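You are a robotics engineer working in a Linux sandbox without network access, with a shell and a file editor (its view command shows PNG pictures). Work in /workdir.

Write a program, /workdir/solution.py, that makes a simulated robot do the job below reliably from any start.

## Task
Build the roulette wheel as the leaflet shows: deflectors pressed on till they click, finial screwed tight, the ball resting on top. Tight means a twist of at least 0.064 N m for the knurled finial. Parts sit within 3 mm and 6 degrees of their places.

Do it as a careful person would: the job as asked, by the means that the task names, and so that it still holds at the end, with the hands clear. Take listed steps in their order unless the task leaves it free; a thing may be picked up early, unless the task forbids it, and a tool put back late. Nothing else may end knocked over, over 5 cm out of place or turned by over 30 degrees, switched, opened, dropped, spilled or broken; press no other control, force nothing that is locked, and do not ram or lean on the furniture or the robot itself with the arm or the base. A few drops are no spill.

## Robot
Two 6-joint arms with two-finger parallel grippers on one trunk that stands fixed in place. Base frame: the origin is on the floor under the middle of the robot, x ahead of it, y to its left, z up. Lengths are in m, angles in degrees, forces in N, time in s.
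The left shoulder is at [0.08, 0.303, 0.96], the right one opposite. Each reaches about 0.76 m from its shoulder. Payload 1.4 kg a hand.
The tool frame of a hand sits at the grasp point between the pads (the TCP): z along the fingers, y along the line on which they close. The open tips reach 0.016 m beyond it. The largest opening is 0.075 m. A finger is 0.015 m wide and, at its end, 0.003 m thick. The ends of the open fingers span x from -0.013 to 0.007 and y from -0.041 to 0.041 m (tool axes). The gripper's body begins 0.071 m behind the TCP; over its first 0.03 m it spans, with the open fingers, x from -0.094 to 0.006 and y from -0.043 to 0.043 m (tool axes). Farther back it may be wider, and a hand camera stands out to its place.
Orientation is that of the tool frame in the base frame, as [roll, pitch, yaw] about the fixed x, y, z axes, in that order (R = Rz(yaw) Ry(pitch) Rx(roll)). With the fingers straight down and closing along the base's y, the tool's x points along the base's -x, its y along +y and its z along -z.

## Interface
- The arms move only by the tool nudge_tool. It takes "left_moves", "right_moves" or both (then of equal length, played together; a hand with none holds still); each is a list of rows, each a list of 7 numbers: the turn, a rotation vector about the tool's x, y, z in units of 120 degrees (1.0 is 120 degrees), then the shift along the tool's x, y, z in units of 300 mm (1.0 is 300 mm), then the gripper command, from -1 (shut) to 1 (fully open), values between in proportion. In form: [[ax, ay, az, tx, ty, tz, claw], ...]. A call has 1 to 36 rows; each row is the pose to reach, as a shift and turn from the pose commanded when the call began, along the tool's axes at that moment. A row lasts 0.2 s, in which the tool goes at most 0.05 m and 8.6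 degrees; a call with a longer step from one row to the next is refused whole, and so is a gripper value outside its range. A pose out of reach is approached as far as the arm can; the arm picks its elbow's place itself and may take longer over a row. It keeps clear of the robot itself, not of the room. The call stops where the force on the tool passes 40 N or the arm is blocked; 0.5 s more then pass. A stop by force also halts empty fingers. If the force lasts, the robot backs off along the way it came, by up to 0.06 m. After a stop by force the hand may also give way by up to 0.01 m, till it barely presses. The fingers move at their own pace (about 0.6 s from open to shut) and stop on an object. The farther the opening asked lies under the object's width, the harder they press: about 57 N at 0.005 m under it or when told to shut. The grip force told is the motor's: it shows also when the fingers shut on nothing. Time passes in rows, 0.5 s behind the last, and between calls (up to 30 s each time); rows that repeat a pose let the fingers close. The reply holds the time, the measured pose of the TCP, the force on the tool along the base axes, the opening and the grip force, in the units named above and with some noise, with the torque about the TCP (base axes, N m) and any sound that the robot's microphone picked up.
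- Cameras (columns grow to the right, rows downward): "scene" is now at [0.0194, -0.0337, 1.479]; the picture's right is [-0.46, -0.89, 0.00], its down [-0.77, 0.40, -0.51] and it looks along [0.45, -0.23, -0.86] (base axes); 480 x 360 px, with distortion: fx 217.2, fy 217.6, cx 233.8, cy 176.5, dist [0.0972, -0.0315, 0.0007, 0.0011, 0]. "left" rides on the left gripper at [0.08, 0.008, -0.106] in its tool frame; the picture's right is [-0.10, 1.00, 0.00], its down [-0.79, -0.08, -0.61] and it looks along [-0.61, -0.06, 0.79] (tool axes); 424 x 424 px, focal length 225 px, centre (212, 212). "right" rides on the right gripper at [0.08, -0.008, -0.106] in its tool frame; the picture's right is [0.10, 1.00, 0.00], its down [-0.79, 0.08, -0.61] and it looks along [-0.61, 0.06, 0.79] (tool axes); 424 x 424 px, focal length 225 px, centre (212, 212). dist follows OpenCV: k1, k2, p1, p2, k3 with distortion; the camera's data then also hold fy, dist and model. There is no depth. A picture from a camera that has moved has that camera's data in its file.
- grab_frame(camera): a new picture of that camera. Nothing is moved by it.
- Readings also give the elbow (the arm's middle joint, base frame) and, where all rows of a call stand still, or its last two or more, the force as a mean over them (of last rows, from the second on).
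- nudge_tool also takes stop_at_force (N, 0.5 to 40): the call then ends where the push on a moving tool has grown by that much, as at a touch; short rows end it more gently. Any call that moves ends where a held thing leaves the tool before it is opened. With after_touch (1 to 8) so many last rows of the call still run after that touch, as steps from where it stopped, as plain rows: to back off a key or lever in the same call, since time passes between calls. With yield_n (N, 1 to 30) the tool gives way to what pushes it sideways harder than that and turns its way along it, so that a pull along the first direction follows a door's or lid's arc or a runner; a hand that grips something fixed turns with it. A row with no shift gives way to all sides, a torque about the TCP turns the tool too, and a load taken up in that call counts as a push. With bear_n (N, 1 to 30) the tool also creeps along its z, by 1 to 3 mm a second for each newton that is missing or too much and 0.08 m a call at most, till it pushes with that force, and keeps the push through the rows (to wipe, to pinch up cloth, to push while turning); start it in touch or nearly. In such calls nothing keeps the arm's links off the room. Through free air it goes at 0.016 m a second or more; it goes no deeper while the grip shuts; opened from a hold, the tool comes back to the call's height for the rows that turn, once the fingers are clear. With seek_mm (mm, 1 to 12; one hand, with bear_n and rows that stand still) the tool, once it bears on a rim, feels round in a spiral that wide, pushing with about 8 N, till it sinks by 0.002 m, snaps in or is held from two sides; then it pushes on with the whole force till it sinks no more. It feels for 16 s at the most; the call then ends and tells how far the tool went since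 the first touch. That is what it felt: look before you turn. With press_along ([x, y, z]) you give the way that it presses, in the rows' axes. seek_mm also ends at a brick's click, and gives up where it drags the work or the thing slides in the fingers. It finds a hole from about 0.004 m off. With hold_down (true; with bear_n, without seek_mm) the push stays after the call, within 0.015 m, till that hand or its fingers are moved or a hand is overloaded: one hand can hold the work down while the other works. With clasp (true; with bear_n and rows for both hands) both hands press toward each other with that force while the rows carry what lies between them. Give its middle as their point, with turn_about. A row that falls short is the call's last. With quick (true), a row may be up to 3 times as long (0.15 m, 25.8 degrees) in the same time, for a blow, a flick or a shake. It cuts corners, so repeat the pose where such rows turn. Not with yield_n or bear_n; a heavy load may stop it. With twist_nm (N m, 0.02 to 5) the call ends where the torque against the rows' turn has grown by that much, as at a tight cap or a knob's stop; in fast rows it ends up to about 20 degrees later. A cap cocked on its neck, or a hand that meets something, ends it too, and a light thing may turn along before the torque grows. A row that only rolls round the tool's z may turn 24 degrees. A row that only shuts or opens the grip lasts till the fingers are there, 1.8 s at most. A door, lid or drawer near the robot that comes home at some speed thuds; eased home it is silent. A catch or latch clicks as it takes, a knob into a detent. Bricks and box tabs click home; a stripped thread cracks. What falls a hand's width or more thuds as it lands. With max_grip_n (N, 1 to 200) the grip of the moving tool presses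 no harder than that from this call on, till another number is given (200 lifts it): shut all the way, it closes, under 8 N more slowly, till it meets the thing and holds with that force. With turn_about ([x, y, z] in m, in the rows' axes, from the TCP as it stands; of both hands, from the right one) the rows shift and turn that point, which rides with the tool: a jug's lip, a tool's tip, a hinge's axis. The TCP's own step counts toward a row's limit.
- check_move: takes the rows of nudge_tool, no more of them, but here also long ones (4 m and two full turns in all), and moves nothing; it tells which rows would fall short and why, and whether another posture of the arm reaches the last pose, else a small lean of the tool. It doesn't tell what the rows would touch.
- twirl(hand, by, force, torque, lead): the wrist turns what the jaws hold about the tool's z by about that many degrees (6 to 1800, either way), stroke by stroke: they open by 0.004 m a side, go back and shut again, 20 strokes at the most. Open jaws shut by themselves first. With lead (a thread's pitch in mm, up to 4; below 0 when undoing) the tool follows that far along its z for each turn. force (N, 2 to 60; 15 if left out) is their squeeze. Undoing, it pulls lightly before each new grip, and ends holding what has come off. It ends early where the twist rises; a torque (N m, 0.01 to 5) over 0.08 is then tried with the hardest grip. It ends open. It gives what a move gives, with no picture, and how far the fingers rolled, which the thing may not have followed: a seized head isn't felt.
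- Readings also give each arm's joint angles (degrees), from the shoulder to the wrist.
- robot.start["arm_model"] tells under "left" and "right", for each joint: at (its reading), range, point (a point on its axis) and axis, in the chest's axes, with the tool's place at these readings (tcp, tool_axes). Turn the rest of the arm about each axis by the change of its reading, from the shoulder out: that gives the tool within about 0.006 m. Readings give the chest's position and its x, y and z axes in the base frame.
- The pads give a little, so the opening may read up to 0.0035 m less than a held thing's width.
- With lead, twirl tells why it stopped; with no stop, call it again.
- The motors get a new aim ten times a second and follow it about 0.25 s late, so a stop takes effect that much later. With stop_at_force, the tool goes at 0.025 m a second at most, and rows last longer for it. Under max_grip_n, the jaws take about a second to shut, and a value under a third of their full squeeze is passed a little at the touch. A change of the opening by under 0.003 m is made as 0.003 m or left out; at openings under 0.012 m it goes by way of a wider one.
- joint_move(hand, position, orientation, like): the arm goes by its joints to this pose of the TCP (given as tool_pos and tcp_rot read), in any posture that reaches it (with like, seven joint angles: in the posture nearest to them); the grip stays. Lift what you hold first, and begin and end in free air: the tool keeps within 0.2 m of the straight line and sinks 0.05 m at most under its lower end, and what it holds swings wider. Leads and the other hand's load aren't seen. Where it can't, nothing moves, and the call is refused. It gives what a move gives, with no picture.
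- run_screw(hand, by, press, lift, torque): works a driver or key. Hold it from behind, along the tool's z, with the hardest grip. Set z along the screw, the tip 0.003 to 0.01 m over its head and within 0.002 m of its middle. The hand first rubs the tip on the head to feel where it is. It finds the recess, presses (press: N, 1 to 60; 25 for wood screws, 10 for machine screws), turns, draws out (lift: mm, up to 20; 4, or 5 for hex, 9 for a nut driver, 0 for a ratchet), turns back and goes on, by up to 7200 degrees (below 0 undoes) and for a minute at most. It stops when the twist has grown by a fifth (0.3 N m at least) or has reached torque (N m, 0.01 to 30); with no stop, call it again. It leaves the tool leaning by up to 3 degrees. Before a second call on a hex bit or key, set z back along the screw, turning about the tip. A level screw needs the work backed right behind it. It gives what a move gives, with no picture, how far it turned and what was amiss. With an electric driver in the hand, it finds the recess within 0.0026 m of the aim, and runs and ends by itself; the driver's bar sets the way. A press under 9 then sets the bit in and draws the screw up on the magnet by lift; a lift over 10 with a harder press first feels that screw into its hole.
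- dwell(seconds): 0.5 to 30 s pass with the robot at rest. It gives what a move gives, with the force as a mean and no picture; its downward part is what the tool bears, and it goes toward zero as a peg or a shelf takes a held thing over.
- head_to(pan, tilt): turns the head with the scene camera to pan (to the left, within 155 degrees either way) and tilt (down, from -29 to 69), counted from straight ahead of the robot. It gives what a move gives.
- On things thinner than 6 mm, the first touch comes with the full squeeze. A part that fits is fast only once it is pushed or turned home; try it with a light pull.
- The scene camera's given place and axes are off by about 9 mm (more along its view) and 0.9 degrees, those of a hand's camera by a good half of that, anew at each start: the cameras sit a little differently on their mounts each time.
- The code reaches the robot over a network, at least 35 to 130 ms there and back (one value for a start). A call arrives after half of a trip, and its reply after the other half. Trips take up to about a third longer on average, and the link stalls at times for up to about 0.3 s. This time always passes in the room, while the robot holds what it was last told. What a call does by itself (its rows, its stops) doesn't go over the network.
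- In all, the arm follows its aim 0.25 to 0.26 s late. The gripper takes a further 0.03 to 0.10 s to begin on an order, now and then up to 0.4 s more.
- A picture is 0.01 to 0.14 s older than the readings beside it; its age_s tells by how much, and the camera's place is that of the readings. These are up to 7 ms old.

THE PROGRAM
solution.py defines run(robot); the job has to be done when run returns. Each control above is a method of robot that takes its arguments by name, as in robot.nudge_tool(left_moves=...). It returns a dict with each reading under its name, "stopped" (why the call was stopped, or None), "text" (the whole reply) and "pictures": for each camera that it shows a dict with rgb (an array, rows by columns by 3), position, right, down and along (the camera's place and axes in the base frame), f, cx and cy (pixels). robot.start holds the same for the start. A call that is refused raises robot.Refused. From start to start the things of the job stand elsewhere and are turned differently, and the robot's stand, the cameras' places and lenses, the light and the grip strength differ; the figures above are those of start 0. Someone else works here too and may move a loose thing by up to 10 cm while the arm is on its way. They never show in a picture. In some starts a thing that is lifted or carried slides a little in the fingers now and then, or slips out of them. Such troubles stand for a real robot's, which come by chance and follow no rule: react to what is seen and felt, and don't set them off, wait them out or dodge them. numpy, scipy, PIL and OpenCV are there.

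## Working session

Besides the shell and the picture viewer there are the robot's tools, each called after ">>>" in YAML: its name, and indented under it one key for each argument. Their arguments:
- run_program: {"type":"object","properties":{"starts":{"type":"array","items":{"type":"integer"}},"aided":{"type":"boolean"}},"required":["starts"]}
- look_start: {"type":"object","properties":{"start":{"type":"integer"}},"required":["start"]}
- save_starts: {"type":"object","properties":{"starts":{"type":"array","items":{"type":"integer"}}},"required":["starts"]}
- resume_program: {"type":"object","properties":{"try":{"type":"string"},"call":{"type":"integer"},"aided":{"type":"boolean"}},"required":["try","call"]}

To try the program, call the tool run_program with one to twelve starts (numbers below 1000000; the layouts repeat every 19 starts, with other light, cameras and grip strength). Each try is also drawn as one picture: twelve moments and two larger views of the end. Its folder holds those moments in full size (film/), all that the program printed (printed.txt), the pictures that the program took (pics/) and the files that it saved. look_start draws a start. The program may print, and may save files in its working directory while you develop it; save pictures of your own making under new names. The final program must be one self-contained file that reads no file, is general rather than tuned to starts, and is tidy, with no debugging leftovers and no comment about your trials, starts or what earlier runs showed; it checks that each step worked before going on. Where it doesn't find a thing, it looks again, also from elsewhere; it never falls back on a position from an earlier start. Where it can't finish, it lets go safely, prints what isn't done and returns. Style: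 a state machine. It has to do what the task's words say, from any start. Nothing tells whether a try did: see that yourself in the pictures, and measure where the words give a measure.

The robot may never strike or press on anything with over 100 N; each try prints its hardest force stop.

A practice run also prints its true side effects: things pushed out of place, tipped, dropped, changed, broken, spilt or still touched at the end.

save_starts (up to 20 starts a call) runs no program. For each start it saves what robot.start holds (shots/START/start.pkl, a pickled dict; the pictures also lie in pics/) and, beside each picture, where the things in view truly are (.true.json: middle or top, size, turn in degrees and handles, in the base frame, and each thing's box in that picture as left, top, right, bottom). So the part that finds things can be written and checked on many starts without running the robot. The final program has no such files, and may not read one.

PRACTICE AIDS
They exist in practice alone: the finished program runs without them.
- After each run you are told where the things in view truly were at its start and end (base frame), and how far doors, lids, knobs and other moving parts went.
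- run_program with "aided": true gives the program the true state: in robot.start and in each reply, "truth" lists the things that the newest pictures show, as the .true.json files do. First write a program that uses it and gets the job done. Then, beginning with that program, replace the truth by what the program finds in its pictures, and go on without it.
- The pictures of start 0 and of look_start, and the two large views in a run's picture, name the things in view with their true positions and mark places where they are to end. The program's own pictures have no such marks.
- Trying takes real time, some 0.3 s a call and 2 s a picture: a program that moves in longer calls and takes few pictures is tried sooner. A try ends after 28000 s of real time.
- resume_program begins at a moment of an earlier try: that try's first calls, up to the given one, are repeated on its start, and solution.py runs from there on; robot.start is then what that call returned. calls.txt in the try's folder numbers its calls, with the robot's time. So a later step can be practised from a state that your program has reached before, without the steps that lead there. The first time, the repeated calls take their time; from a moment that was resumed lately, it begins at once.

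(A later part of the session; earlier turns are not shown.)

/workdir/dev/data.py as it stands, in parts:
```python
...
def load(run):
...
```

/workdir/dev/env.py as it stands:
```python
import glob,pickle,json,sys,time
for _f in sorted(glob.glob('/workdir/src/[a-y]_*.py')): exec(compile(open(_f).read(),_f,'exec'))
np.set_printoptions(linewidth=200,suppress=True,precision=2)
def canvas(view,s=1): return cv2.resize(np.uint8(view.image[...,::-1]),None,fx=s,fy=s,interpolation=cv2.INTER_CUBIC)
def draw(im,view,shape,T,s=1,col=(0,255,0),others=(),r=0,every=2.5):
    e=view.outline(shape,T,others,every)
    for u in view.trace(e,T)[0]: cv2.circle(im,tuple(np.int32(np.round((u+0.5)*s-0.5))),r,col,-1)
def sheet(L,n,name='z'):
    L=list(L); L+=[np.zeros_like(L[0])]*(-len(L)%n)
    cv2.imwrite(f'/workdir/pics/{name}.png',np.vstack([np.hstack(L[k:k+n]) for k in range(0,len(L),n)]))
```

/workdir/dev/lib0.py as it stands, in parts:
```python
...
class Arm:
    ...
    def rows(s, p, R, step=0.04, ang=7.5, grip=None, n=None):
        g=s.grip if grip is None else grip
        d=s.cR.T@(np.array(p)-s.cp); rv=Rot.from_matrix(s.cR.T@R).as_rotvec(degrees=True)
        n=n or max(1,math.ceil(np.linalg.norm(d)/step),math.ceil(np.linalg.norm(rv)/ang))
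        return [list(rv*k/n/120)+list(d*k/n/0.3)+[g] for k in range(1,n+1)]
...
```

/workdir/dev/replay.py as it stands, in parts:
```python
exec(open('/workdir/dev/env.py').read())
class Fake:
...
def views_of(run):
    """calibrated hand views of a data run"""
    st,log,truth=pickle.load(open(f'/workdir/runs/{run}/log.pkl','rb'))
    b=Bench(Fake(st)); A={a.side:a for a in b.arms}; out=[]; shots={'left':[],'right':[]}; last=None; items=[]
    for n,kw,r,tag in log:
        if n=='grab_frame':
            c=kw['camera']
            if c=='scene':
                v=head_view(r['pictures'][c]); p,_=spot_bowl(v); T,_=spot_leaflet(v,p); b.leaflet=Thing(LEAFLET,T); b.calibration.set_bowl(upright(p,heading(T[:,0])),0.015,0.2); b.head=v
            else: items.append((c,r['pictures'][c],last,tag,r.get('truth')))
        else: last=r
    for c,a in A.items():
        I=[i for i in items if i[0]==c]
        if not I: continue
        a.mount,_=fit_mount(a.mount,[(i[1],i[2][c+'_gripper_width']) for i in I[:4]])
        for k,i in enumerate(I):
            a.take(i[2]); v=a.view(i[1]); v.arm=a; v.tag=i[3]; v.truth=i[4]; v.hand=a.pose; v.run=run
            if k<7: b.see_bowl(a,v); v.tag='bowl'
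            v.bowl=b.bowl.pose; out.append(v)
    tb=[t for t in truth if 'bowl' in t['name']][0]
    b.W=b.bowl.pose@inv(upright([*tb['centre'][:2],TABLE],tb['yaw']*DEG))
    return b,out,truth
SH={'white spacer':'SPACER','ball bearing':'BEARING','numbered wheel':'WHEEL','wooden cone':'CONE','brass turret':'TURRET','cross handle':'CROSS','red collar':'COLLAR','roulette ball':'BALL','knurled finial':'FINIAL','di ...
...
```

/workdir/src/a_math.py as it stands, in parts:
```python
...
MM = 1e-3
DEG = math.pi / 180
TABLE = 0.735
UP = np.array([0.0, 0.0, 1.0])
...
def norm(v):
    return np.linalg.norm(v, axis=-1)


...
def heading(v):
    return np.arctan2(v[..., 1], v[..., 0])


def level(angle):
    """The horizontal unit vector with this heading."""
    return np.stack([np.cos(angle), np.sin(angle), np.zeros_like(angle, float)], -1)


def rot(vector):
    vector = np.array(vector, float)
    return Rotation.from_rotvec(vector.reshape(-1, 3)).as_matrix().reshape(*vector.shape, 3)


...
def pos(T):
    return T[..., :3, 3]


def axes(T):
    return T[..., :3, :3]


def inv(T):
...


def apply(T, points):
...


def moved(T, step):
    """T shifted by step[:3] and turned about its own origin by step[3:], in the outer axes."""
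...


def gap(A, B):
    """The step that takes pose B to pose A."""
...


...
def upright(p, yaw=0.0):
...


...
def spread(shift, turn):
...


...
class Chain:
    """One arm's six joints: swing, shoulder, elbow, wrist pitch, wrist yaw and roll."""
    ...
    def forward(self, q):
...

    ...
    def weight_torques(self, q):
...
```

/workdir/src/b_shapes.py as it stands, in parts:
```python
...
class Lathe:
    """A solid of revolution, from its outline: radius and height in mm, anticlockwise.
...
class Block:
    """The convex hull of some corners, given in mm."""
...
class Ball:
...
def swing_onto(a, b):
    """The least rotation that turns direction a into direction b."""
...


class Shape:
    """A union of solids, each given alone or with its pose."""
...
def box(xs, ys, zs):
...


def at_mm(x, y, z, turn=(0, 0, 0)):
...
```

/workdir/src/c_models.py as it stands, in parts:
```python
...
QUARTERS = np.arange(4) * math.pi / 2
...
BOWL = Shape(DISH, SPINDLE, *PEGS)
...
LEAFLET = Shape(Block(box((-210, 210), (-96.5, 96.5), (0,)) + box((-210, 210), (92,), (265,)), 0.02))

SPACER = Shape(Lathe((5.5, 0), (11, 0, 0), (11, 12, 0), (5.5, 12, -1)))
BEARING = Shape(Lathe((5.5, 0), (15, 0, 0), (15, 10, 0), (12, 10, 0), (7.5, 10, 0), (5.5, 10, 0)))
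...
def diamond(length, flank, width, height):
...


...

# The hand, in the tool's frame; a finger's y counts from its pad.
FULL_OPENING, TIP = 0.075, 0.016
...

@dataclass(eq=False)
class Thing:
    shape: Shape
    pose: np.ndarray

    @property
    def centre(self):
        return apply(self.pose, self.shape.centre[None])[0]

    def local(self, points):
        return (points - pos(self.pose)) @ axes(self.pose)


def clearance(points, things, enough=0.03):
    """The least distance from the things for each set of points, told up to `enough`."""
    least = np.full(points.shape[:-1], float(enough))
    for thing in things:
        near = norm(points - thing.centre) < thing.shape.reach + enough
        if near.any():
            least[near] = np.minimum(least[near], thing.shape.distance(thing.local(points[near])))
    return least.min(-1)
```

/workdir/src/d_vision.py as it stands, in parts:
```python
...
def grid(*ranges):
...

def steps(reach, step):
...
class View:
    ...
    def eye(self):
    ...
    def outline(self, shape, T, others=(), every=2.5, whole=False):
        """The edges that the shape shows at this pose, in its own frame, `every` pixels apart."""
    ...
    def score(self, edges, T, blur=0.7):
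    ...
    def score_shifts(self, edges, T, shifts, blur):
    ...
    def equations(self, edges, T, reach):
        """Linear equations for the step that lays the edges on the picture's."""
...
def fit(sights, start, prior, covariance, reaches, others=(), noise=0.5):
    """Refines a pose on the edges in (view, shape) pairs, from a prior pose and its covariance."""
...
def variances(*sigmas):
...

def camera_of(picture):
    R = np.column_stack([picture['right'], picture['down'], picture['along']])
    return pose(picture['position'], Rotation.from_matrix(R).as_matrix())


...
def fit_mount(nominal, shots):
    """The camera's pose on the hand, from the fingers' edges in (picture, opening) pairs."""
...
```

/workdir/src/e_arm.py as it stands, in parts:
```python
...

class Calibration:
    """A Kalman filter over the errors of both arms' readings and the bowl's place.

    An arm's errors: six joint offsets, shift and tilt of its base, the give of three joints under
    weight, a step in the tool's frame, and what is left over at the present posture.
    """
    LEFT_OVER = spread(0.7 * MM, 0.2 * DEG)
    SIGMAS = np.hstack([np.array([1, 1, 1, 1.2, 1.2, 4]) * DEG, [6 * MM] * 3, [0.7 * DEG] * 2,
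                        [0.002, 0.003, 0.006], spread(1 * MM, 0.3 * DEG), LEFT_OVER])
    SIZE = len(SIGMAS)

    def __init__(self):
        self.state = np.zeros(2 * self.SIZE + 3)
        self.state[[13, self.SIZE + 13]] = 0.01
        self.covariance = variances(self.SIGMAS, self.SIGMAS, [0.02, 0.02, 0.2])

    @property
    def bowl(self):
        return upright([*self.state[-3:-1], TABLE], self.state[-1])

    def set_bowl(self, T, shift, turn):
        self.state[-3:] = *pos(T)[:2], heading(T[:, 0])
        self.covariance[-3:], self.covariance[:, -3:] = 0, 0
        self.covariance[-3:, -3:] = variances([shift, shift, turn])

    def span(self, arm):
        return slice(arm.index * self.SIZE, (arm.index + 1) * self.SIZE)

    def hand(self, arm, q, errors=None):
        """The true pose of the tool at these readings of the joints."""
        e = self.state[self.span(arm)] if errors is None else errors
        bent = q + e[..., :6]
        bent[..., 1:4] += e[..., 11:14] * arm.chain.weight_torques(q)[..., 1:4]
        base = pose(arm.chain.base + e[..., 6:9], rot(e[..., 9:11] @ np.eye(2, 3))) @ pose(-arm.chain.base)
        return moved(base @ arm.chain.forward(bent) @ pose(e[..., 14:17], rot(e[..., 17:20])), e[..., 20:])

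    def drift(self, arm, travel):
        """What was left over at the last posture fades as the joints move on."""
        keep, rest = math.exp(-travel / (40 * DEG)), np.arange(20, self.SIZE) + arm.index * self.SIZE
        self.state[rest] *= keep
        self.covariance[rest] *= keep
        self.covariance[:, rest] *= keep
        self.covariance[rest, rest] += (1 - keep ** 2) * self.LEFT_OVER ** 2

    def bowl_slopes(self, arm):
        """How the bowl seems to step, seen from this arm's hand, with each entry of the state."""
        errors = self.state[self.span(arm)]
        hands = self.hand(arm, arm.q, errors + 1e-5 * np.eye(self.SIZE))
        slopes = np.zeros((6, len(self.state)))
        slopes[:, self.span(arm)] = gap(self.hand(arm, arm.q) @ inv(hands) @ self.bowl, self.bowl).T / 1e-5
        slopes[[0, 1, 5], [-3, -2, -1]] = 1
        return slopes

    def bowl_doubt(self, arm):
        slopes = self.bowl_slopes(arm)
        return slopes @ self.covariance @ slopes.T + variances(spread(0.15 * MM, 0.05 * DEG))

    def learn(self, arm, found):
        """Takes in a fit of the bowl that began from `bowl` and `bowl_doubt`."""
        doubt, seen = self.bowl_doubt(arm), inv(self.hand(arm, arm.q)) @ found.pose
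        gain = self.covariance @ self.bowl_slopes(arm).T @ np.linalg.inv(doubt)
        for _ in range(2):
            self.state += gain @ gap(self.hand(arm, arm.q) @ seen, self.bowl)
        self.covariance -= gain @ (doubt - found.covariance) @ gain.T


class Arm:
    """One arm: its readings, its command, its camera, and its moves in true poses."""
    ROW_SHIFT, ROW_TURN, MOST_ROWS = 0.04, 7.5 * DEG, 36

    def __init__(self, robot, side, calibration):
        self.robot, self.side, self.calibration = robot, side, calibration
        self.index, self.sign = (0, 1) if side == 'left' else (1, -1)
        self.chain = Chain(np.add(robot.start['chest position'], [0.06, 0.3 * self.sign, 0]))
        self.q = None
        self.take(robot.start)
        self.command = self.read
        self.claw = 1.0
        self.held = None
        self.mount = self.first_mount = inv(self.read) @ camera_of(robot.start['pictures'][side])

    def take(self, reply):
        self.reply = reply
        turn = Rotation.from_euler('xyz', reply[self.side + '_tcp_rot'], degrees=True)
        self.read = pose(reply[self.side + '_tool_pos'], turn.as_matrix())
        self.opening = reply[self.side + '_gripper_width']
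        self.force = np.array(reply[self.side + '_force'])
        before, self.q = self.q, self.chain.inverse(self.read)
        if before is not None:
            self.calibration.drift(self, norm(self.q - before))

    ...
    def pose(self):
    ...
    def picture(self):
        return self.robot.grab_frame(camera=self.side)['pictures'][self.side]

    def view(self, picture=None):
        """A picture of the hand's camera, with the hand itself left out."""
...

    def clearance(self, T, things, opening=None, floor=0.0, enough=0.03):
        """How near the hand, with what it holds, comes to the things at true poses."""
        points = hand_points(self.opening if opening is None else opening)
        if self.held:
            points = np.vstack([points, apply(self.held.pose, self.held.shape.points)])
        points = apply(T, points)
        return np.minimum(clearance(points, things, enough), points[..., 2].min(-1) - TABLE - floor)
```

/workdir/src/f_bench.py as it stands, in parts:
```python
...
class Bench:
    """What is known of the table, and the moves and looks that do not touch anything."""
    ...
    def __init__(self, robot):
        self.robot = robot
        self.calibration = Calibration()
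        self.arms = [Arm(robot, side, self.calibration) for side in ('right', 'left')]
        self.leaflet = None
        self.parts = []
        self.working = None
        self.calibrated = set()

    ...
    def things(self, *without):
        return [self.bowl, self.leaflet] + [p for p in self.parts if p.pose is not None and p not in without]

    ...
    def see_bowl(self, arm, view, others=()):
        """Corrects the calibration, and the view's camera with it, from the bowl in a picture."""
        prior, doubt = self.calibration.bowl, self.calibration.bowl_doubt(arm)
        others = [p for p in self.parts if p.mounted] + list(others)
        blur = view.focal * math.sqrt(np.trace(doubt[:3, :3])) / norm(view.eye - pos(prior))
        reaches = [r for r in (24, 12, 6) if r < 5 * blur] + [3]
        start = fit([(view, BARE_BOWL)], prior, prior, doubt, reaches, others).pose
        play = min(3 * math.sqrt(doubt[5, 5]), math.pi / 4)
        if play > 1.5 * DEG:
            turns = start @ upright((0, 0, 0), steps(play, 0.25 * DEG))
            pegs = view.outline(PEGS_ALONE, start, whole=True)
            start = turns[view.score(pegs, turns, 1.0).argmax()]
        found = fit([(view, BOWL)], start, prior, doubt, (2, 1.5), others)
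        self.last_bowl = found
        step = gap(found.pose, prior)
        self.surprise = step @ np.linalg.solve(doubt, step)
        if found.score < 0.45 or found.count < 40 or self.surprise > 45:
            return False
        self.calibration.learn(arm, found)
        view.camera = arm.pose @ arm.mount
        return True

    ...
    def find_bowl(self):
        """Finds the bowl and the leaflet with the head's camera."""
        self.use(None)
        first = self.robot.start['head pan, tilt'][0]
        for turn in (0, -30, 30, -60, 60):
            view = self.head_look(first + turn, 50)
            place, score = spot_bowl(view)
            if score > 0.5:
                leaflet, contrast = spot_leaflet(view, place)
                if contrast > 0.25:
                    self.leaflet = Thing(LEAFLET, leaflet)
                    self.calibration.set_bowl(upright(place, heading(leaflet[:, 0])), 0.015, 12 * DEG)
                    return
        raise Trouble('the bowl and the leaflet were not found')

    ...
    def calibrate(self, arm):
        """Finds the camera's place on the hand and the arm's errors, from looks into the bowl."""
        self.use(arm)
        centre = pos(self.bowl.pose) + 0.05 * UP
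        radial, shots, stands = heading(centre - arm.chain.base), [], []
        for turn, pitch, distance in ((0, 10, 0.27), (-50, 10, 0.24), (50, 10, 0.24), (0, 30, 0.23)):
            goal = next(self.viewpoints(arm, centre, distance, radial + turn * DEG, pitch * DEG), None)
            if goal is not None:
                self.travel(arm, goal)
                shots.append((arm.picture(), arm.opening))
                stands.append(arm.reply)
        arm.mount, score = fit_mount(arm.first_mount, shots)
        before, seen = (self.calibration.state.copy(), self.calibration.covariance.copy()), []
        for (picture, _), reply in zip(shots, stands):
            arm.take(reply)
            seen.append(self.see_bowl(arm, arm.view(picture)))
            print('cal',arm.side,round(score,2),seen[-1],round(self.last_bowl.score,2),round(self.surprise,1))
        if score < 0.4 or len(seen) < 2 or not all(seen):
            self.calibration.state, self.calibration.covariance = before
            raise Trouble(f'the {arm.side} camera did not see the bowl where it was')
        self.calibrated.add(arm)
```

View /workdir/pics/z.png

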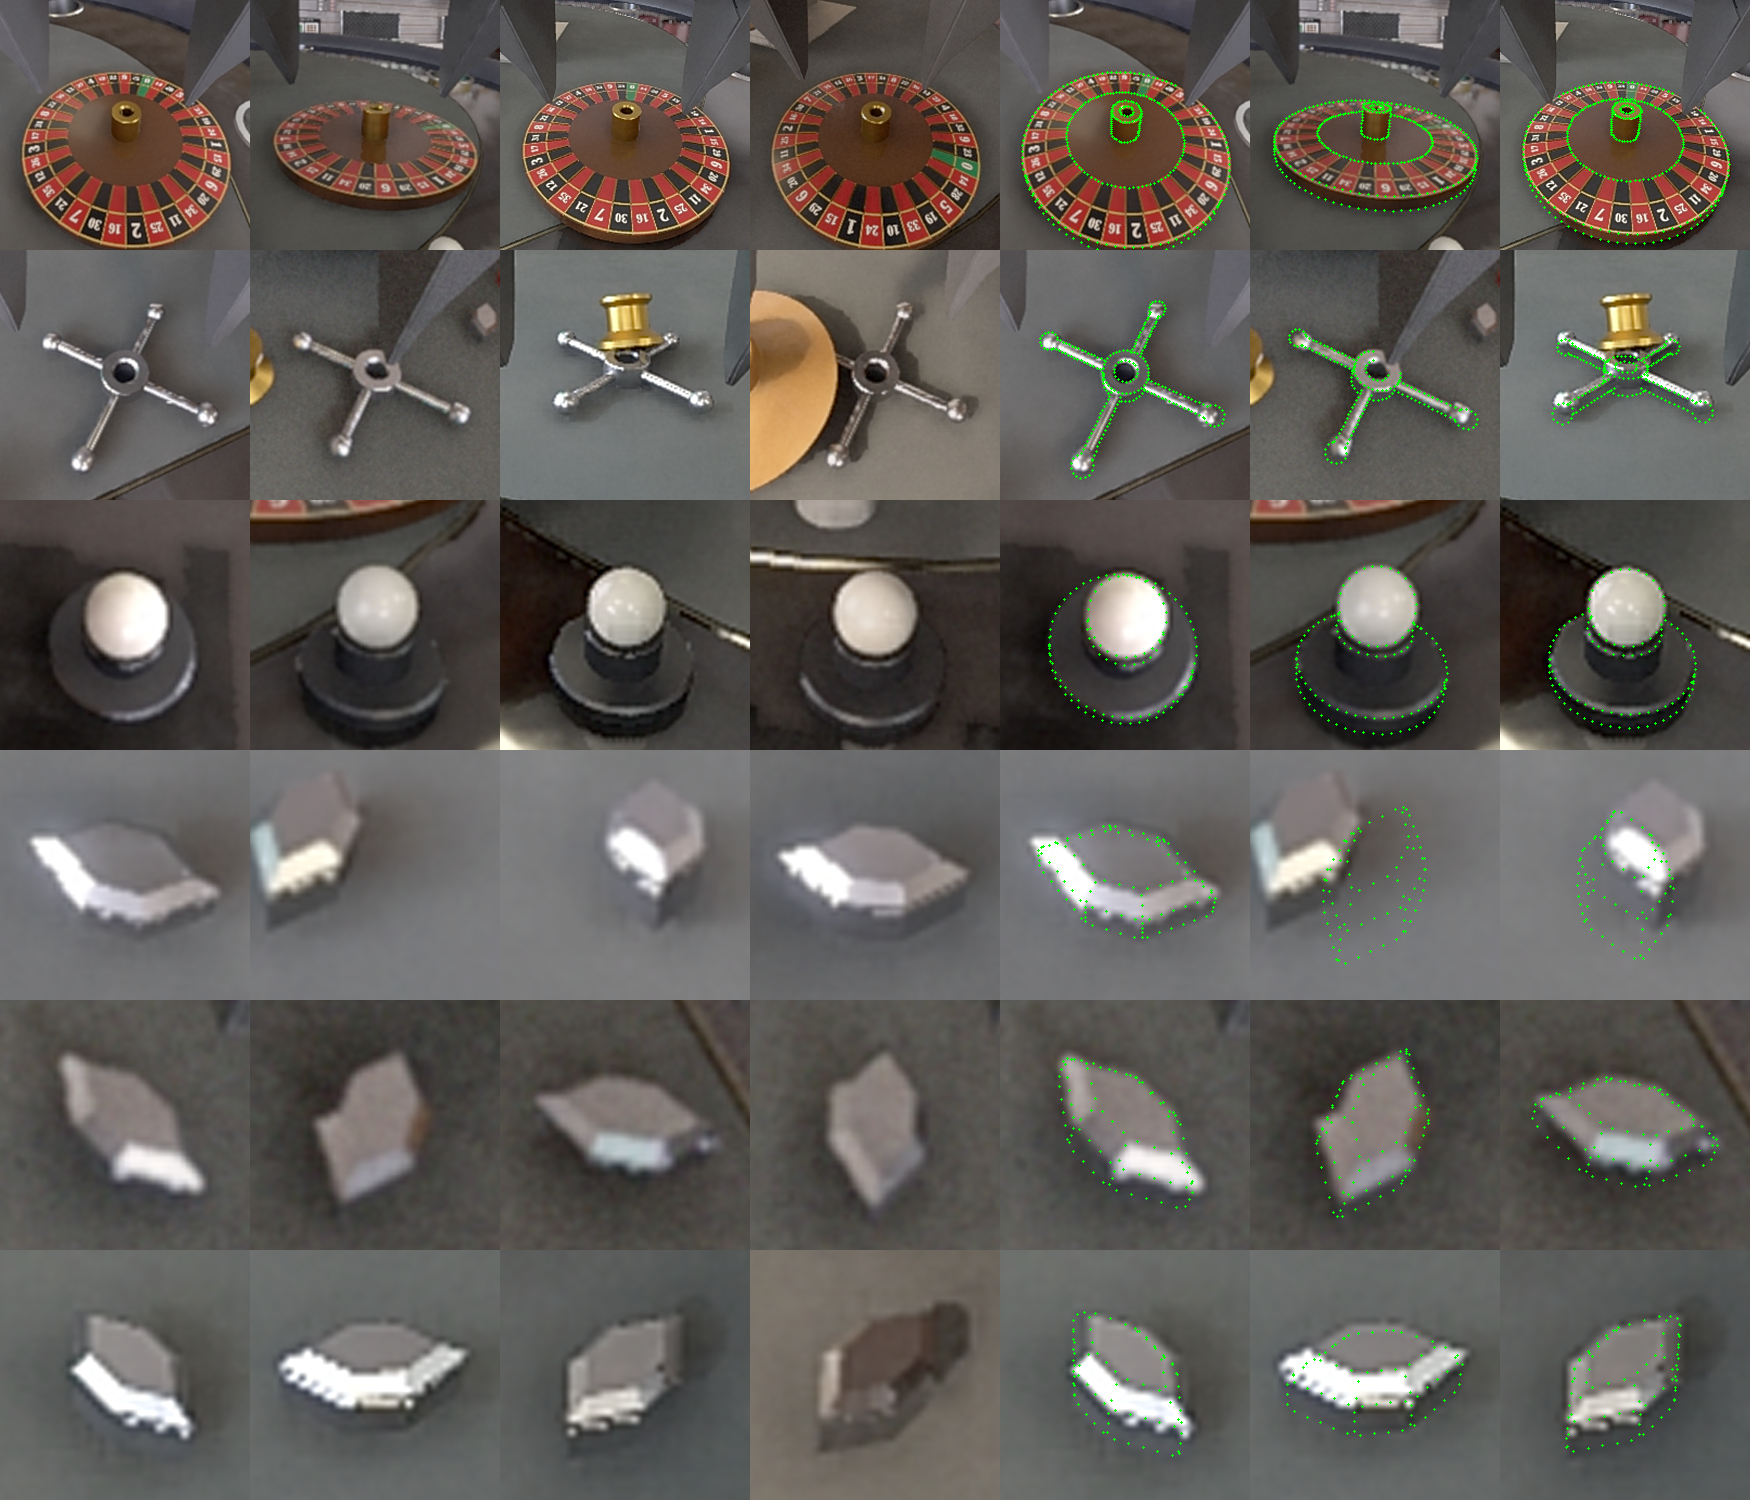

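```bash
cd /workdir; cat > dev/prof.py <<'EOF'
exec(open('/workdir/dev/replay.py').read())
V=pickle.load(open('/workdir/dev/close.pkl','rb'))
def cross(rh,h,rb,ra,za,rball,dist):
    return Shape(Lathe((rb,0),(rh,0,0),(rh,h,0),(rb,h,0)),*[(Lathe((0,10),(ra,10),(ra,dist-3),(0,dist-3)),pose(za*MM*UP,swing_onto(UP,level(a)))) for a in QUARTERS+math.pi/4],*[(Ball(rball),pose(dist*MM*level(a)+za*MM*UP)) for a in QUARTERS+math.pi/4])
M={
'spacer':(lambda a,b,c,d:Shape(Lathe((c,0),(a,0,0),(b,12,0),(c,12+d,0))),[10.8,10.8,5.3,-0.5]),
'bearing':(lambda a,b,c,d,e:Shape(Lathe((d,0),(15,0),(a,10,0),(b,10,0),(c,10,0),(d,10+e,0))),[14.7,11.8,7.5,5,-0.8]),
'collar':(lambda a,b,c,d:Shape(Lathe((c,0),(a,0,0),(b,7,0),(c,7+d,0))),[9.8,9.8,5.3,-0.5]),
'cone':(lambda a,b,c,d,e,f,g:Shape(Lathe((f,0),(a,0),(a,b,0),(c,d,0),(e,g,0),(f,g,0))),[49,2,18,18,18,12.5,28]),
'turret':(lambda a,b,c,d,e,f,g,h:Shape(Lathe((h,0),(a,0,0),(a,b,0),(c,d,0),(c,e),(f,g),(f,25,0),(h,25,0))),[18,2,10.5,8,20,15,23.5,5.3]),
'finial':(lambda a,b,c,d,e,f:Shape(Lathe((3,0),(a,0,0),(a,b,0),(c,24,0),(d,24,0),(e,f,0),(0,f),(0,14),(3,14))),[13,18,8.5,5.5,2,19]),
'wheel':(lambda a,b,c,d,e,f,g:Shape(Lathe((e,0),(85,0),(a,b,0),(c,g,0),(d,g),(d,f,0),(e,f,0))),[85,10,50,12,5.3,34,10]),
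'cross':(cross,[11,10,5.3,2.8,5,4.5,43]),
'defl':(lambda a,b,c,d,e,f,g,h:Shape(Block(diamond(a,b,c,0)+diamond(a,b,c,d)+diamond(e,f,g,h))),[12.5,4,6,6.5,8.5,3,4,10.3]),
'roulette ball':(lambda a,b,c,d,e:Shape((Ball(a,1),at_mm(0,0,8)),(Lathe((0,0),(b,0),(b,c,0),(d,c,0),(d,e,0),(0,9)),at_mm(0,0,-10))),[8,16,5,8,12]),
}
C=variances([0.01,0.01,0.001,0.004,0.004,0.03])
for name in sys.argv[1:]:
    f,p=M[name]; p=np.array(p,float); S=[v for v in V if name in v.tag['name']]; shape=f(*p)
    for v in S:
        e=v.outline(shape,v.T); sh=grid(steps(0.016,0.0007),steps(0.016,0.0007),[0])
        v.P=moved(v.T,np.r_[sh[v.score_shifts(e,v.T,sh,1.0).argmax()],0,0,0]); v.P=fit([(v,shape)],v.P,v.T,C,(2,1.5)).pose
    def total(p,keep=False):
        shape=f(*p); t=[]
        for v in S:
            r=fit([(v,shape)],v.P,v.T,C,(1.5,)); e=v.outline(shape,r.pose,every=1.0); t.append(v.score(e,r.pose))
            if keep: v.P=r.pose
        return np.mean(t) if not keep else np.array(t)
    s0=total(p)
    for it,d in enumerate((0.8,0.5,0.3)):
        for k in range(len(p)):
            xs=np.array([-1,-0.5,0,0.5,1])*d; ys=[total(p+x*np.eye(len(p))[k]) for x in xs]; c=np.polyfit(xs,ys,2)
            p[k]+=np.clip(-c[1]/(2*c[0]),-d,d) if c[0]<0 else xs[np.argmax(ys)]
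        t=total(p,True)
    print(name,round(s0,2),p,t); print('   off',[tuple(np.round(gap(v.P,v.T)[:3]/MM,1).tolist()) for v in S],flush=True)
EOF
(python3 dev/prof.py spacer bearing collar cone turret "roulette ball" > /tmp/a.txt & python3 dev/prof.py finial wheel cross defl > /tmp/b.txt; wait); cat /tmp/a.txt /tmp/b.txt
```

```text
spacer 1.35 [11.   11.25  5.07 -0.82] [1.49 1.49 1.13 1.51 1.41]
   off [(-3.0, -0.9, -0.2), (-1.3, 1.1, -0.2), (-2.5, -4.4, -1.6), (-1.6, -1.7, -0.8), (2.9, -2.3, -0.3)]
bearing 0.99 [15.2  12.    7.47  4.93 -0.61] [1.13 0.96 1.03 0.97 1.1  0.9  1.08 0.94]
   off [(-3.8, -0.2, 0.9), (-1.5, 1.3, 0.3), (-1.7, -0.4, 0.2), (-3.0, -2.8, -1.6), (-0.1, -0.1, -0.8), (-0.2, -0.6, -1.2), (1.7, -3.1, 0.3), (4.7, -2.4, 0.1)]
collar 1.14 [10.04 10.48  5.3  -0.32] [1.24 1.27 1.11 1.14 1.23 1.3  1.31 1.16]
   off [(8.8, 1.8, 0.5), (6.4, 7.1, 0.3), (-1.0, -3.4, -0.9), (1.1, -1.6, -2.4), (6.1, -2.0, -0.4), (2.0, 7.8, -0.7), (-3.4, 2.3, -0.1), (-6.8, 8.3, 0.3)]
cone 1.05 [50.08  2.01 18.86 16.4  17.51 12.47 28.99] [1.27 1.2  1.07 1.06 1.22 1.18]
   off [(3.5, 2.1, 0.7), (2.3, 5.2, 1.4), (-0.9, -5.3, -2.7), (2.0, -0.4, -2.8), (2.9, 2.0, 0.3), (-0.3, 6.9, 1.1)]
turret 1.06 [18.9   1.77 11.23  7.36 20.96 14.74 23.24  5.24] [1.3  1.2  1.24 1.17 1.14]
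   off [(5.9, 2.3, -0.5), (3.5, 7.5, 1.3), (-0.6, -2.1, -4.1), (1.1, 2.5, -4.6), (0.6, 3.1, 3.0)]
roulette ball 0.88 [ 8.19 16.29  3.5   7.24 13.6 ] [1.19 0.93 0.87 1.16 1.06 1.08 0.89]
   off [(-3.4, -0.4, -1.6), (-1.3, 2.0, -0.4), (-1.5, -2.0, -1.0), (-0.6, -2.3, -2.3), (0.6, -0.2, -1.6), (2.1, -2.5, -1.2), (3.7, -1.3, 0.1)]
finial 0.79 [13.46 17.44  9.45  5.62  0.4  17.4 ] [0.86 0.97 0.73 0.84 0.91 0.99 0.72 1.01]
   off [(10.4, -1.1, -1.1), (6.5, 6.6, -1.7), (-1.2, -2.7, -4.5), (-2.6, 2.9, -4.8), (4.1, 1.0, -2.2), (2.2, 10.3, -2.6), (-0.8, -0.8, -0.2), (-6.6, 5.9, 0.3)]
wheel 0.75 [86.25 10.71 49.15 12.35  4.96 33.77  9.85] [1.03 0.92 0.68 1.01 0.97 0.99 0.96]
   off [(-0.6, -3.6, -2.8), (0.3, -2.1, -3.7), (1.4, 0.1, -4.3), (0.7, -2.8, -2.9), (2.4, -0.1, -3.1), (7.3, -2.2, -2.1), (7.3, 0.7, -2.2)]
cross 0.6 [11.62  9.34  5.55  2.16  5.19  4.49 41.63] [0.8  0.98 0.88 0.92 0.6  0.69 0.65 0.91]
   off [(5.5, -1.1, -1.9), (3.1, 6.9, -0.0), (-1.1, -4.3, -4.2), (0.4, 2.6, -3.4), (17.7, 5.7, -0.9), (3.3, 12.8, 1.1), (0.7, -0.3, -0.7), (-1.4, 7.0, 0.1)]
defl 0.57 [12.91  4.18  6.32  7.11  9.5   2.85  4.54 10.31] [0.66 0.59 0.52 0.79 0.65 0.55 0.6  0.64 0.56 0.58 0.66 0.64 0.61 0.62 0.69]
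   off [(6.3, 1.7, -1.0), (10.5, 1.2, 0.8), (13.3, -3.8, 1.4), (7.0, -2.2, 0.4), (-1.3, -1.9, -0.9), (-0.4, -3.0, -0.3), (-1.8, -3.3, -0.9), (-0.2, -1.7, -0.7), (5.4, -1.4, 0.2), (3.6, 2.8, 0.7), (3.3, -1.5, -0.0), (0.9, -2.4, -0.1), (-0.4, 2.2, 1.1), (-0.3, 3.1, 1.4), (-0.5, -0.6, 0.2)]
```

```bash
cd /workdir/src; python3 - <<'EOF'
s=open('c_models.py').read()
old=s[s.index("@dataclass(eq=False)\nclass Thing"):s.index("def clearance")]
new='''@dataclass(eq=False)
class Thing:
    """A shape at a place: on the table, or relative to the arm or thing that carries it."""
    shape: Shape
    place: np.ndarray = None
    carrier: object = None

    @property
    def pose(self):
        return self.carrier.pose @ self.place if self.carrier else self.place

    @property
    def centre(self):
        return apply(self.pose, self.shape.centre[None])[0]

    def local(self, points):
        T = self.pose
        return (points - pos(T)) @ axes(T)

    def hand_over(self, carrier):
        T = self.pose
        self.carrier, self.place = carrier, inv(carrier.pose) @ T if carrier else T


'''
s=s.replace(old,new); open('c_models.py','w').write(s)

s=open('e_arm.py').read()
old=s[s.index("class Calibration:"):s.index("class Arm:")]
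new='''class Calibration:
    """A Kalman filter over the errors of both arms' readings and the places of the things seen.

    An arm's errors: six joint offsets, shift and tilt of its base, the give of three joints under
    weight, a step in the tool's frame, and what is left over at the present posture.
    """
    LEFT_OVER = spread(0.7 * MM, 0.2 * DEG)
    SIGMAS = np.hstack([np.array([1, 1, 1, 1.2, 1.2, 4]) * DEG, [6 * MM] * 3, [0.7 * DEG] * 2,
                        [0.002, 0.003, 0.006], spread(1 * MM, 0.3 * DEG), LEFT_OVER])
    SIZE = len(SIGMAS)

    def __init__(self):
        self.errors = np.zeros((2, self.SIZE))
        self.errors[:, 13] = 0.01
        self.things = []
        self.covariance = variances(self.SIGMAS, self.SIGMAS)

    def span(self, item):
        if isinstance(item, Thing):
            return 2 * self.SIZE + 6 * self.things.index(item) + np.arange(6)
        return item.index * self.SIZE + np.arange(self.SIZE)

    def put(self, thing, T, covariance):
        """Starts afresh with a thing at about this pose."""
        if thing not in self.things:
            self.things.append(thing)
            self.covariance = np.pad(self.covariance, (0, 6))
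        span = self.span(thing)
        thing.carrier, thing.place = None, T
        self.covariance[span], self.covariance[:, span] = 0, 0
        self.covariance[np.ix_(span, span)] = covariance

    def hand(self, arm, q, errors=None):
        """The true pose of the tool at these readings of the joints."""
        e = self.errors[arm.index] if errors is None else errors
        bent = q + e[..., :6]
        bent[..., 1:4] += e[..., 11:14] * arm.chain.weight_torques(q)[..., 1:4]
        base = pose(arm.chain.base + e[..., 6:9], rot(e[..., 9:11] @ np.eye(2, 3))) @ pose(-arm.chain.base)
        return moved(base @ arm.chain.forward(bent) @ pose(e[..., 14:17], rot(e[..., 17:20])), e[..., 20:])

    def drift(self, arm, travel):
        """What was left over at the last posture fades as the joints move on."""
        keep, rest = math.exp(-travel / (40 * DEG)), self.span(arm)[-6:]
        self.errors[arm.index, -6:] *= keep
        self.covariance[rest] *= keep
        self.covariance[:, rest] *= keep
        self.covariance[rest, rest] += (1 - keep ** 2) * self.LEFT_OVER ** 2

    def slopes(self, arm, thing):
        """How a thing seems to step, seen from this arm's hand, with each of the unknowns."""
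        hands = self.hand(arm, arm.q, self.errors[arm.index] + 1e-5 * np.eye(self.SIZE))
        slopes = np.zeros((6, len(self.covariance)))
        slopes[:, self.span(arm)] = gap(arm.pose @ inv(hands) @ thing.pose, thing.pose).T / 1e-5
        slopes[:, self.span(thing)] = np.eye(6)
        return slopes

    def doubt(self, arm, thing):
        """How far from its pose a thing may seem to be; a small one's distance is read poorly."""
        slopes, ray = self.slopes(arm, thing), thing.centre - pos(arm.pose @ arm.mount)
        blur = 0.3 * norm(ray) / 225
        misread = variances(spread(blur, blur / thing.shape.reach))
        misread[:3, :3] += np.outer(ray, ray) * (blur / thing.shape.reach) ** 2
        return slopes @ self.covariance @ slopes.T + misread

    def correct(self, change):
        self.errors += change[:2 * self.SIZE].reshape(2, -1)
        for thing, step in zip(self.things, change[2 * self.SIZE:].reshape(-1, 6)):
            if thing.place is not None and not thing.carrier:
                thing.place = moved(thing.place, step)

    def learn(self, arm, thing, found):
        """Takes in a fit that began from the thing's pose and its doubt."""
        doubt, seen = self.doubt(arm, thing), inv(arm.pose) @ found.pose
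        gain = self.covariance @ self.slopes(arm, thing).T @ np.linalg.inv(doubt)
        self.correct(gain @ gap(arm.pose @ seen, thing.pose))
        self.covariance -= gain @ (doubt - found.covariance) @ gain.T


'''
s=s.replace(old,new)
s=s.replace("apply(self.held.pose, self.held.shape.points)","apply(self.held.place, self.held.shape.points)")
open('e_arm.py','w').write(s)

s=open('f_bench.py').read()
s=s.replace('''    @property
    def bowl(self):
        return Thing(BOWL, self.calibration.bowl)

''','').replace("        self.leaflet = None\n","        self.bowl, self.leaflet = Thing(BOWL), Thing(LEAFLET)\n")
s=s.replace("prior, doubt = self.calibration.bowl, self.calibration.bowl_doubt(arm)","prior, doubt = self.bowl.pose, self.calibration.doubt(arm, self.bowl)")
s=s.replace("self.calibration.learn(arm, found)","self.calibration.learn(arm, self.bowl, found)")
s=s.replace("if p.mounted]","if p.carrier is self.bowl]").replace("if p.pose is not None and","if p.place is not None and")
s=s.replace("""                    self.leaflet = Thing(LEAFLET, leaflet)
                    self.calibration.set_bowl(upright(place, heading(leaflet[:, 0])), 0.015, 12 * DEG)
""","""                    self.leaflet.place = leaflet
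                    self.calibration.put(self.bowl, upright([*place[:2], TABLE], heading(leaflet[:, 0])),
                                         standing(0.015, 12 * DEG))
""")
s=s.replace("(self.calibration.state.copy(), self.calibration.covariance.copy())","(self.calibration.errors.copy(), self.calibration.covariance.copy())").replace("self.calibration.state, self","self.calibration.errors, self")
open('f_bench.py','w').write(s)
s=open('d_vision.py').read()
s=s.replace('''def camera_of(''','''def standing(shift, turn):
    """The covariance of a pose that rests flat on the table."""
    return variances([shift, shift, 0.2 * MM, 0.1 * DEG, 0.1 * DEG, turn])


def camera_of(''')
open('d_vision.py','w').write(s)

s=open('c_models.py').read()
old=s[s.index("SPACER ="):s.index("# The hand, in")]
new='''SPACER = Shape(Lathe((5.1, 0), (11, 0, 0), (11.1, 11.8, 0), (5.1, 11.4, -1)))
BEARING = Shape(Lathe((5, 0), (15, 0), (15, 10, 0), (11.9, 10, 0), (7.4, 10, 0), (4.9, 9.4, 0)))
WHEEL = Shape(Lathe((5, 0), (85, 0), (85, 10, 0), (48.5, 10, 0), (12.2, 10), (12.2, 34, 0), (5, 34, 0)))
CONE = Shape(Lathe((12.3, 0), (49, 0), (49, 2, 0), (18.3, 16, 0), (17.3, 28, 0), (12.3, 28, 0)))
TURRET = Shape(Lathe((5.2, 0), (18.2, 0, 0), (18.2, 2, 0), (11, 7.4, 0), (11, 21), (14.5, 23.5), (14.5, 25, 0),
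                     (5.2, 25, 0)))
CROSS = Shape(
    Lathe((5.4, 0), (11.4, 0, 0), (11.4, 10, 0), (5.4, 10, 0)),
    *[(Lathe((0, 10), (2.3, 10), (2.3, 38), (0, 38)), pose(5.3 * MM * UP, swing_onto(UP, level(a))))
      for a in QUARTERS + math.pi / 4],
    *[(Ball(4.5), pose(41.3 * MM * level(a) + 5.3 * MM * UP)) for a in QUARTERS + math.pi / 4])
COLLAR = Shape(Lathe((5.3, 0), (10, 0, 0), (10.2, 6.9, 0), (5.3, 6.7, 0)))
FINIAL = Shape(Lathe((3, 0), (13.1, 0, 0), (13.1, 17.4, 0), (9.2, 24, 0), (5.5, 24, 0), (0, 18), (0, 14), (3, 14)))
BALL = Shape((Ball(8.1, 1), at_mm(0, 0, 8)))
STAND = Shape(Lathe((0, 0), (16, 0), (16, 4, 0), (7.3, 4, 0), (7.3, 12, 0), (0, 9)))


def diamond(length, flank, width, height):
    return box((-length, length), (0,), (height,)) + box((-flank, flank), (-width, width), (height,))


DEFLECTOR = Shape(Block(diamond(12.7, 4.1, 6.2, 0) + diamond(12.7, 4.1, 6.2, 7) + diamond(9.3, 2.9, 4.4, 10.3)))

'''
s=s.replace(old,new); open('c_models.py','w').write(s)
EOF
cat > /workdir/dev/slam.py <<'EOF'
exec(open('/workdir/dev/replay.py').read())
from scipy.optimize import least_squares
def sightings(run):
    st,log,truth=pickle.load(open(f'/workdir/runs/{run}/log.pkl','rb'))
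    b=Bench(Fake(st)); A={a.side:a for a in b.arms}; last=None; items=[]; out=[]
    for n,kw,r,tag in log:
        if n=='grab_frame':
            if kw['camera']!='scene': items.append((kw['camera'],r['pictures'][kw['camera']],last,tag,r.get('truth')))
        else: last=r
    tb=[t for t in truth if 'bowl' in t['name']][0]; cal=b.calibration
    cal.put(b.bowl,upright([*tb['centre'][:2],TABLE],tb['yaw']*DEG),standing(0.3*MM,0.3*DEG)); known={}
    for c,a in A.items():
        I=[i for i in items if i[0]==c]
        if not I: continue
        a.mount,_=fit_mount(a.mount,[(i[1],i[2][c+'_gripper_width']) for i in I[:8]])
        for k,i in enumerate(I):
            a.take(i[2]); v=a.view(i[1]); S=[]
            def keep(key,shape,f,T0):
                e=v.outline(shape,f.pose); J,o,w=v.equations(e,f.pose,1.5); w=w/(1+(o/0.5)**2)/0.25; Rr=np.kron(np.eye(2),axes(v.camera))
                S.append(dict(key=key,T=inv(v.camera)@f.pose,H=Rr.T@(J.T*w)@J@Rr,T0=T0,reach=shape.reach,score=f.score))
            c0=v.camera
            if b.see_bowl(a,v):
                c1=v.camera; v.camera=c0; keep(('bowl',),BOWL,b.last_bowl,upright([*tb['centre'][:2],TABLE],tb['yaw']*DEG)); v.camera=c1
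            for t in sorted(i[4],key=lambda t:-t['size'][0]):
                if t['name'] not in SH or t['tilt'] or 'stand' in t['name']: continue
                key=(t['name'],*t['centre'][:2]); shape=globals()[SH[t['name']]]
                T0=upright([*t['centre'][:2],TABLE+(0.010 if t['name']=='roulette ball' else 0)],t['yaw']*DEG)
                if key not in known: known[key]=Thing(shape); cal.put(known[key],T0,standing(0.3*MM,0.3*DEG))
                th=known[key]; e=v.outline(shape,th.pose)
                if len(e)<0.6*len(v.outline(shape,th.pose,whole=True)) or norm(v.eye-th.centre)>0.3+2*shape.reach: continue
                D=cal.doubt(a,th); r=min(3*np.sqrt(D[0,0]+D[1,1]),0.012); sh=grid(steps(r,0.0007),steps(r,0.0007),[0])
                T=moved(th.pose,np.r_[sh[v.score_shifts(e,th.pose,sh,1.0).argmax()],0,0,0]); f=fit([(v,shape)],T,th.pose,D,(2,1.5))
                g=gap(f.pose,th.pose)
                if f.score>0.5 and g@np.linalg.solve(D,g)<40: keep(key,shape,f,T0); cal.learn(a,th,f); v.camera=a.pose@a.mount
            v.fields={}
            out.append(dict(run=run,side=c,q=a.q,mount=a.mount,S=S,view=v,err=cal.errors[a.index].copy(),tag=i[3],reply=i[2]))
    return out
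if __name__=='__main__':
    O=[]
    for run in sys.argv[1:]:
        o=sightings(run); O+=o; print(run,[len(x['S']) for x in o],flush=True)
    pickle.dump(O,open('/workdir/dev/sight.pkl','wb'))
EOF
cd /workdir; python3 dev/slam.py 011_start0 011_start2 011_start8 011_start12
```

```text
011_start0 [2, 1, 2, 1, 1, 1, 2, 4, 1, 4, 5, 3, 2, 3, 4, 2, 2, 1, 2, 4, 3, 3, 2, 5, 3, 5, 4, 3, 4, 3, 5, 5, 3, 3, 3]
011_start2 [2, 1, 1, 3, 1, 2, 1, 4, 2, 4, 4, 4, 3, 3, 1, 1, 1, 1, 1, 2, 1, 8, 6, 4, 2, 4, 6, 4, 1, 6, 3, 6, 5, 3, 2, 4, 4, 3, 5]
011_start8 [1, 1, 1, 1, 1, 2, 2, 3, 1, 1, 4, 3, 2, 1, 2, 2, 3, 1, 1, 2, 2, 1, 1, 3, 1, 3, 4, 2, 3, 4, 3, 4, 4, 3]
011_start12 [2, 1, 1, 2, 2, 1, 1, 4, 1, 4, 3, 3, 4, 4, 5, 3, 5, 1, 2, 2, 5, 3, 4, 4, 4, 4, 3, 2, 3, 4, 3, 4, 3, 8]
```

```bash
cd /workdir; cat > dev/ba.py <<'EOF'
exec(open('/workdir/dev/env.py').read())
O=pickle.load(open('/workdir/dev/sight.pkl','rb'))
class A: pass
cal=Calibration(); rows=[]; arms={}
for o in O: arms[(o['run'],o['side'])]=o['err']
prevq={}
for vi,o in enumerate(O):
    a=A(); a.chain=Chain([0.06,0.3 if o['side']=='left' else -0.3,0.96]); ka=(o['run'],o['side']); e=arms[ka].copy(); e[20:]=0; q=o['q']
    H0=cal.hand(a,q,e); Hs=cal.hand(a,q,e+1e-5*np.eye(26)); tau=a.chain.weight_torques(q)
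    dq=q-prevq.get(ka,q); prevq[ka]=q; o['H0']=H0
    for s in o['S']:
        T=H0@o['mount']@s['T']; r=gap(T,s['T0']); Rr=np.kron(np.eye(2),axes(H0@o['mount'])); H=Rr@s['H']@Rr.T
        if not any(n in s['key'][0] for n in('bowl','defl','cross')): r[5]=0; H=H+np.eye(6)*1e-3; Ci=np.linalg.inv(H); Ci[5,5]+=1e3
        else: Ci=np.linalg.inv(H+np.eye(6)*1e-3)
        ray=pos(T)-pos(H0@o['mount']); blur=0.15*norm(ray)/225; Ci=Ci+variances(spread(blur,blur/s['reach'])); Ci[:3,:3]+=np.outer(ray,ray)*(blur/s['reach'])**2
        J=-gap(Hs@o['mount']@s['T'],T).T/1e-5; F={}
        for k in range(20): F[('e',k,ka)]=J[:,k]
        r=r+J[:,:20]@e[:20]
        for k in range(6):
            F[('left',k,vi)]=J[:,20+k]; F[('jn',k,vi)]=J[:,k]
            F[('sin',k,ka)]=J[:,k]*np.sin(q[k]); F[('cos',k,ka)]=J[:,k]*np.cos(q[k]); F[('sin2',k,ka)]=J[:,k]*np.sin(2*q[k]); F[('cos2',k,ka)]=J[:,k]*np.cos(2*q[k])
            F[('dir',k,0)]=J[:,k]*np.tanh(dq[k]/0.03); F[('sgn',k,0)]=J[:,k]*np.tanh(tau[k]/0.05); F[('tau',k,0)]=J[:,k]*tau[k]; F[('mean',k,0)]=J[:,k]
        for k in range(6,20): F[('mean',k,0)]=J[:,k]
        F[('z',s['key'][0],0)]=np.eye(6)[2]; F[('size',s['key'][0],0)]=np.r_[-ray,0,0,0]
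        for k in (0,1,5): F[('obj',k,(o['run'],s['key']))]=np.eye(6)[k]
        rows.append((np.linalg.cholesky(np.linalg.inv(Ci)).T,r,F))
base=dict(e=lambda k:Calibration.SIGMAS[k],left=lambda k:[0.5e-3,0.003][k//3],z=lambda k:1e-3,size=lambda k:0.015,obj=lambda k:0.3e-3 if k<2 else 0.005)
def solve(pri,show=(),W=None):
    keys=sorted({k for _,_,F in rows for k in F if k[0] in pri},key=str); ix={k:i for i,k in enumerate(keys)}
    from scipy import sparse
    I=[];Jx=[];D=[]; y=[]
    sg=np.array([pri[k[0]](k[1]) for k in keys])
    for n,(L,r,F) in enumerate(rows):
        y.append(L@r)
        for k,f in F.items():
            if k in ix: I+=range(6*n,6*n+6); Jx+=[ix[k]]*6; D+=list(L@f*sg[ix[k]])
    M=sparse.csr_matrix((D,(I,Jx))); y=np.concatenate(y); w=np.ones(len(rows)) if W is None else W
    for it in range(3 if W is None else 1):
        if it: w=1/(1+((M@x-y)**2).reshape(-1,6).sum(1)/12)
        ww=np.repeat(w,6); N=(M.T@sparse.diags(ww)@M).toarray()+np.eye(len(keys)); x=np.linalg.solve(N,M.T@(ww*y))
    cost=(ww*(M@x-y)**2).sum()+x@x+np.linalg.slogdet(N)[1]
    for s in show: print('  ',s,{k[1]:round(float(v*1e3),2) for k,v in zip(keys,x*sg) if k[0]==s})
    return cost,w,dict(zip(keys,x*sg))
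if __name__=='__main__':
    c,W,X=solve(base,('z','size')); print('base',c,np.percentile(W,[5,25,50]))
    for name,ex in dict(sin=dict(sin=lambda k:0.005,cos=lambda k:0.005),sin2=dict(sin2=lambda k:0.003,cos2=lambda k:0.003),dir=dict(dir=lambda k:0.003),sgn=dict(sgn=lambda k:0.005),tau=dict(tau=lambda k:0.01),mean=dict(mean=lambda k:Calibration.SIGMAS[k]),
        l1=dict(left=lambda k:[0.25e-3,0.0015][k//3]),l2=dict(left=lambda k:[1e-3,0.005][k//3]),jn=dict(left=lambda k:[0.2e-3,0.001][k//3],jn=lambda k:0.002)).items():
        print(name,solve({**base,**ex},[k for k in ex if k in('dir','sgn','tau','mean')],W)[0]-c,flush=True)
    for ka in arms: print(ka,np.array([X[('e',k,ka)] for k in range(20)])*1e3)
EOF
python3 dev/ba.py
```

```text
   z {'ball bearing': -0.47, 'bowl': -1.42, 'brass turret': 0.49, 'cross handle': 0.84, 'diamond deflector': 0.69, 'knurled finial': 1.21, 'numbered wheel': -0.72, 'red collar': -0.05, 'roulette ball': -0.35, 'white spacer': -0.04, 'wooden cone': 0.08}
   size {'ball bearing': 7.14, 'bowl': 1.17, 'brass turret': -18.93, 'cross handle': -21.17, 'diamond deflector': -6.94, 'knurled finial': -26.37, 'numbered wheel': -2.43, 'red collar': -15.35, 'roulette ball': 1.96, 'white spacer': -0.35, 'wooden cone': 4.09}
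base 3416.6724434582557 [0.67 0.84 0.91]
sin 26.256698139465698
sin2 35.93569009892417
   dir {0: -2.27, 1: 0.06, 2: 0.14, 3: 0.18, 4: -1.56, 5: -0.66}
dir -308.92106128686055
   sgn {0: 0.0, 1: 0.02, 2: 2.03, 3: 1.07, 4: 0.54, 5: -1.37}
sgn 0.6832231504167794
   tau {0: 0.0, 1: 0.84, 2: -0.07, 3: 6.23, 4: 4.5, 5: -0.54}
tau 6.441480727024555
   mean {0: -1.68, 1: -0.91, 10: -14.3, 11: 0.74, 12: -0.14, 13: 5.24, 14: 0.12, 15: 0.08, 16: -0.19, 17: -1.54, 18: 2.93, 19: 0.14, 2: 7.2, 3: 3.24, 4: 6.0, 5: 40.63, 6: 1.78, 7: -2.15, 8: -1.85, 9: 1.46}
mean 11.840362946683399
l1 532.0216665440385
l2 201.56248027298625
jn -55.94557799756967
('011_start0', 'right') [ -3.2    2.37   4.67  15.93   5.89 106.39   4.22  -4.55  -2.76   3.63 -19.45   0.86   0.05   4.6    0.19   0.06   0.08   1.38   5.32   0.52]
('011_start2', 'right') [-12.14   2.17   3.37  28.01  34.54  98.74   6.88  -4.56  -6.14   3.81 -23.46   0.74   1.18   2.23  -0.42   0.23  -1.51   0.81   4.03   0.28]
('011_start2', 'left') [ -1.09  -8.29   9.4  -24.03   1.1   -6.43  -2.6    0.09   0.53  -0.54 -10.56   0.73   0.95   6.37   0.33   0.02   0.86  -4.22   2.59  -0.06]
('011_start8', 'right') [  3.6   -2.17   5.68 -22.64  -3.    33.96  -4.61  -2.57  -0.08   0.79 -11.4    0.91  -0.6    7.07   0.38   0.05  -0.28  -2.92   4.52   0.13]
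('011_start12', 'right') [  2.95   4.18  10.85  21.04  -2.84  11.21   6.92  -1.43  -1.14   0.84 -18.43   0.88  -0.56   7.24   0.29   0.13  -0.23  -4.1   -0.08  -0.1 ]
```

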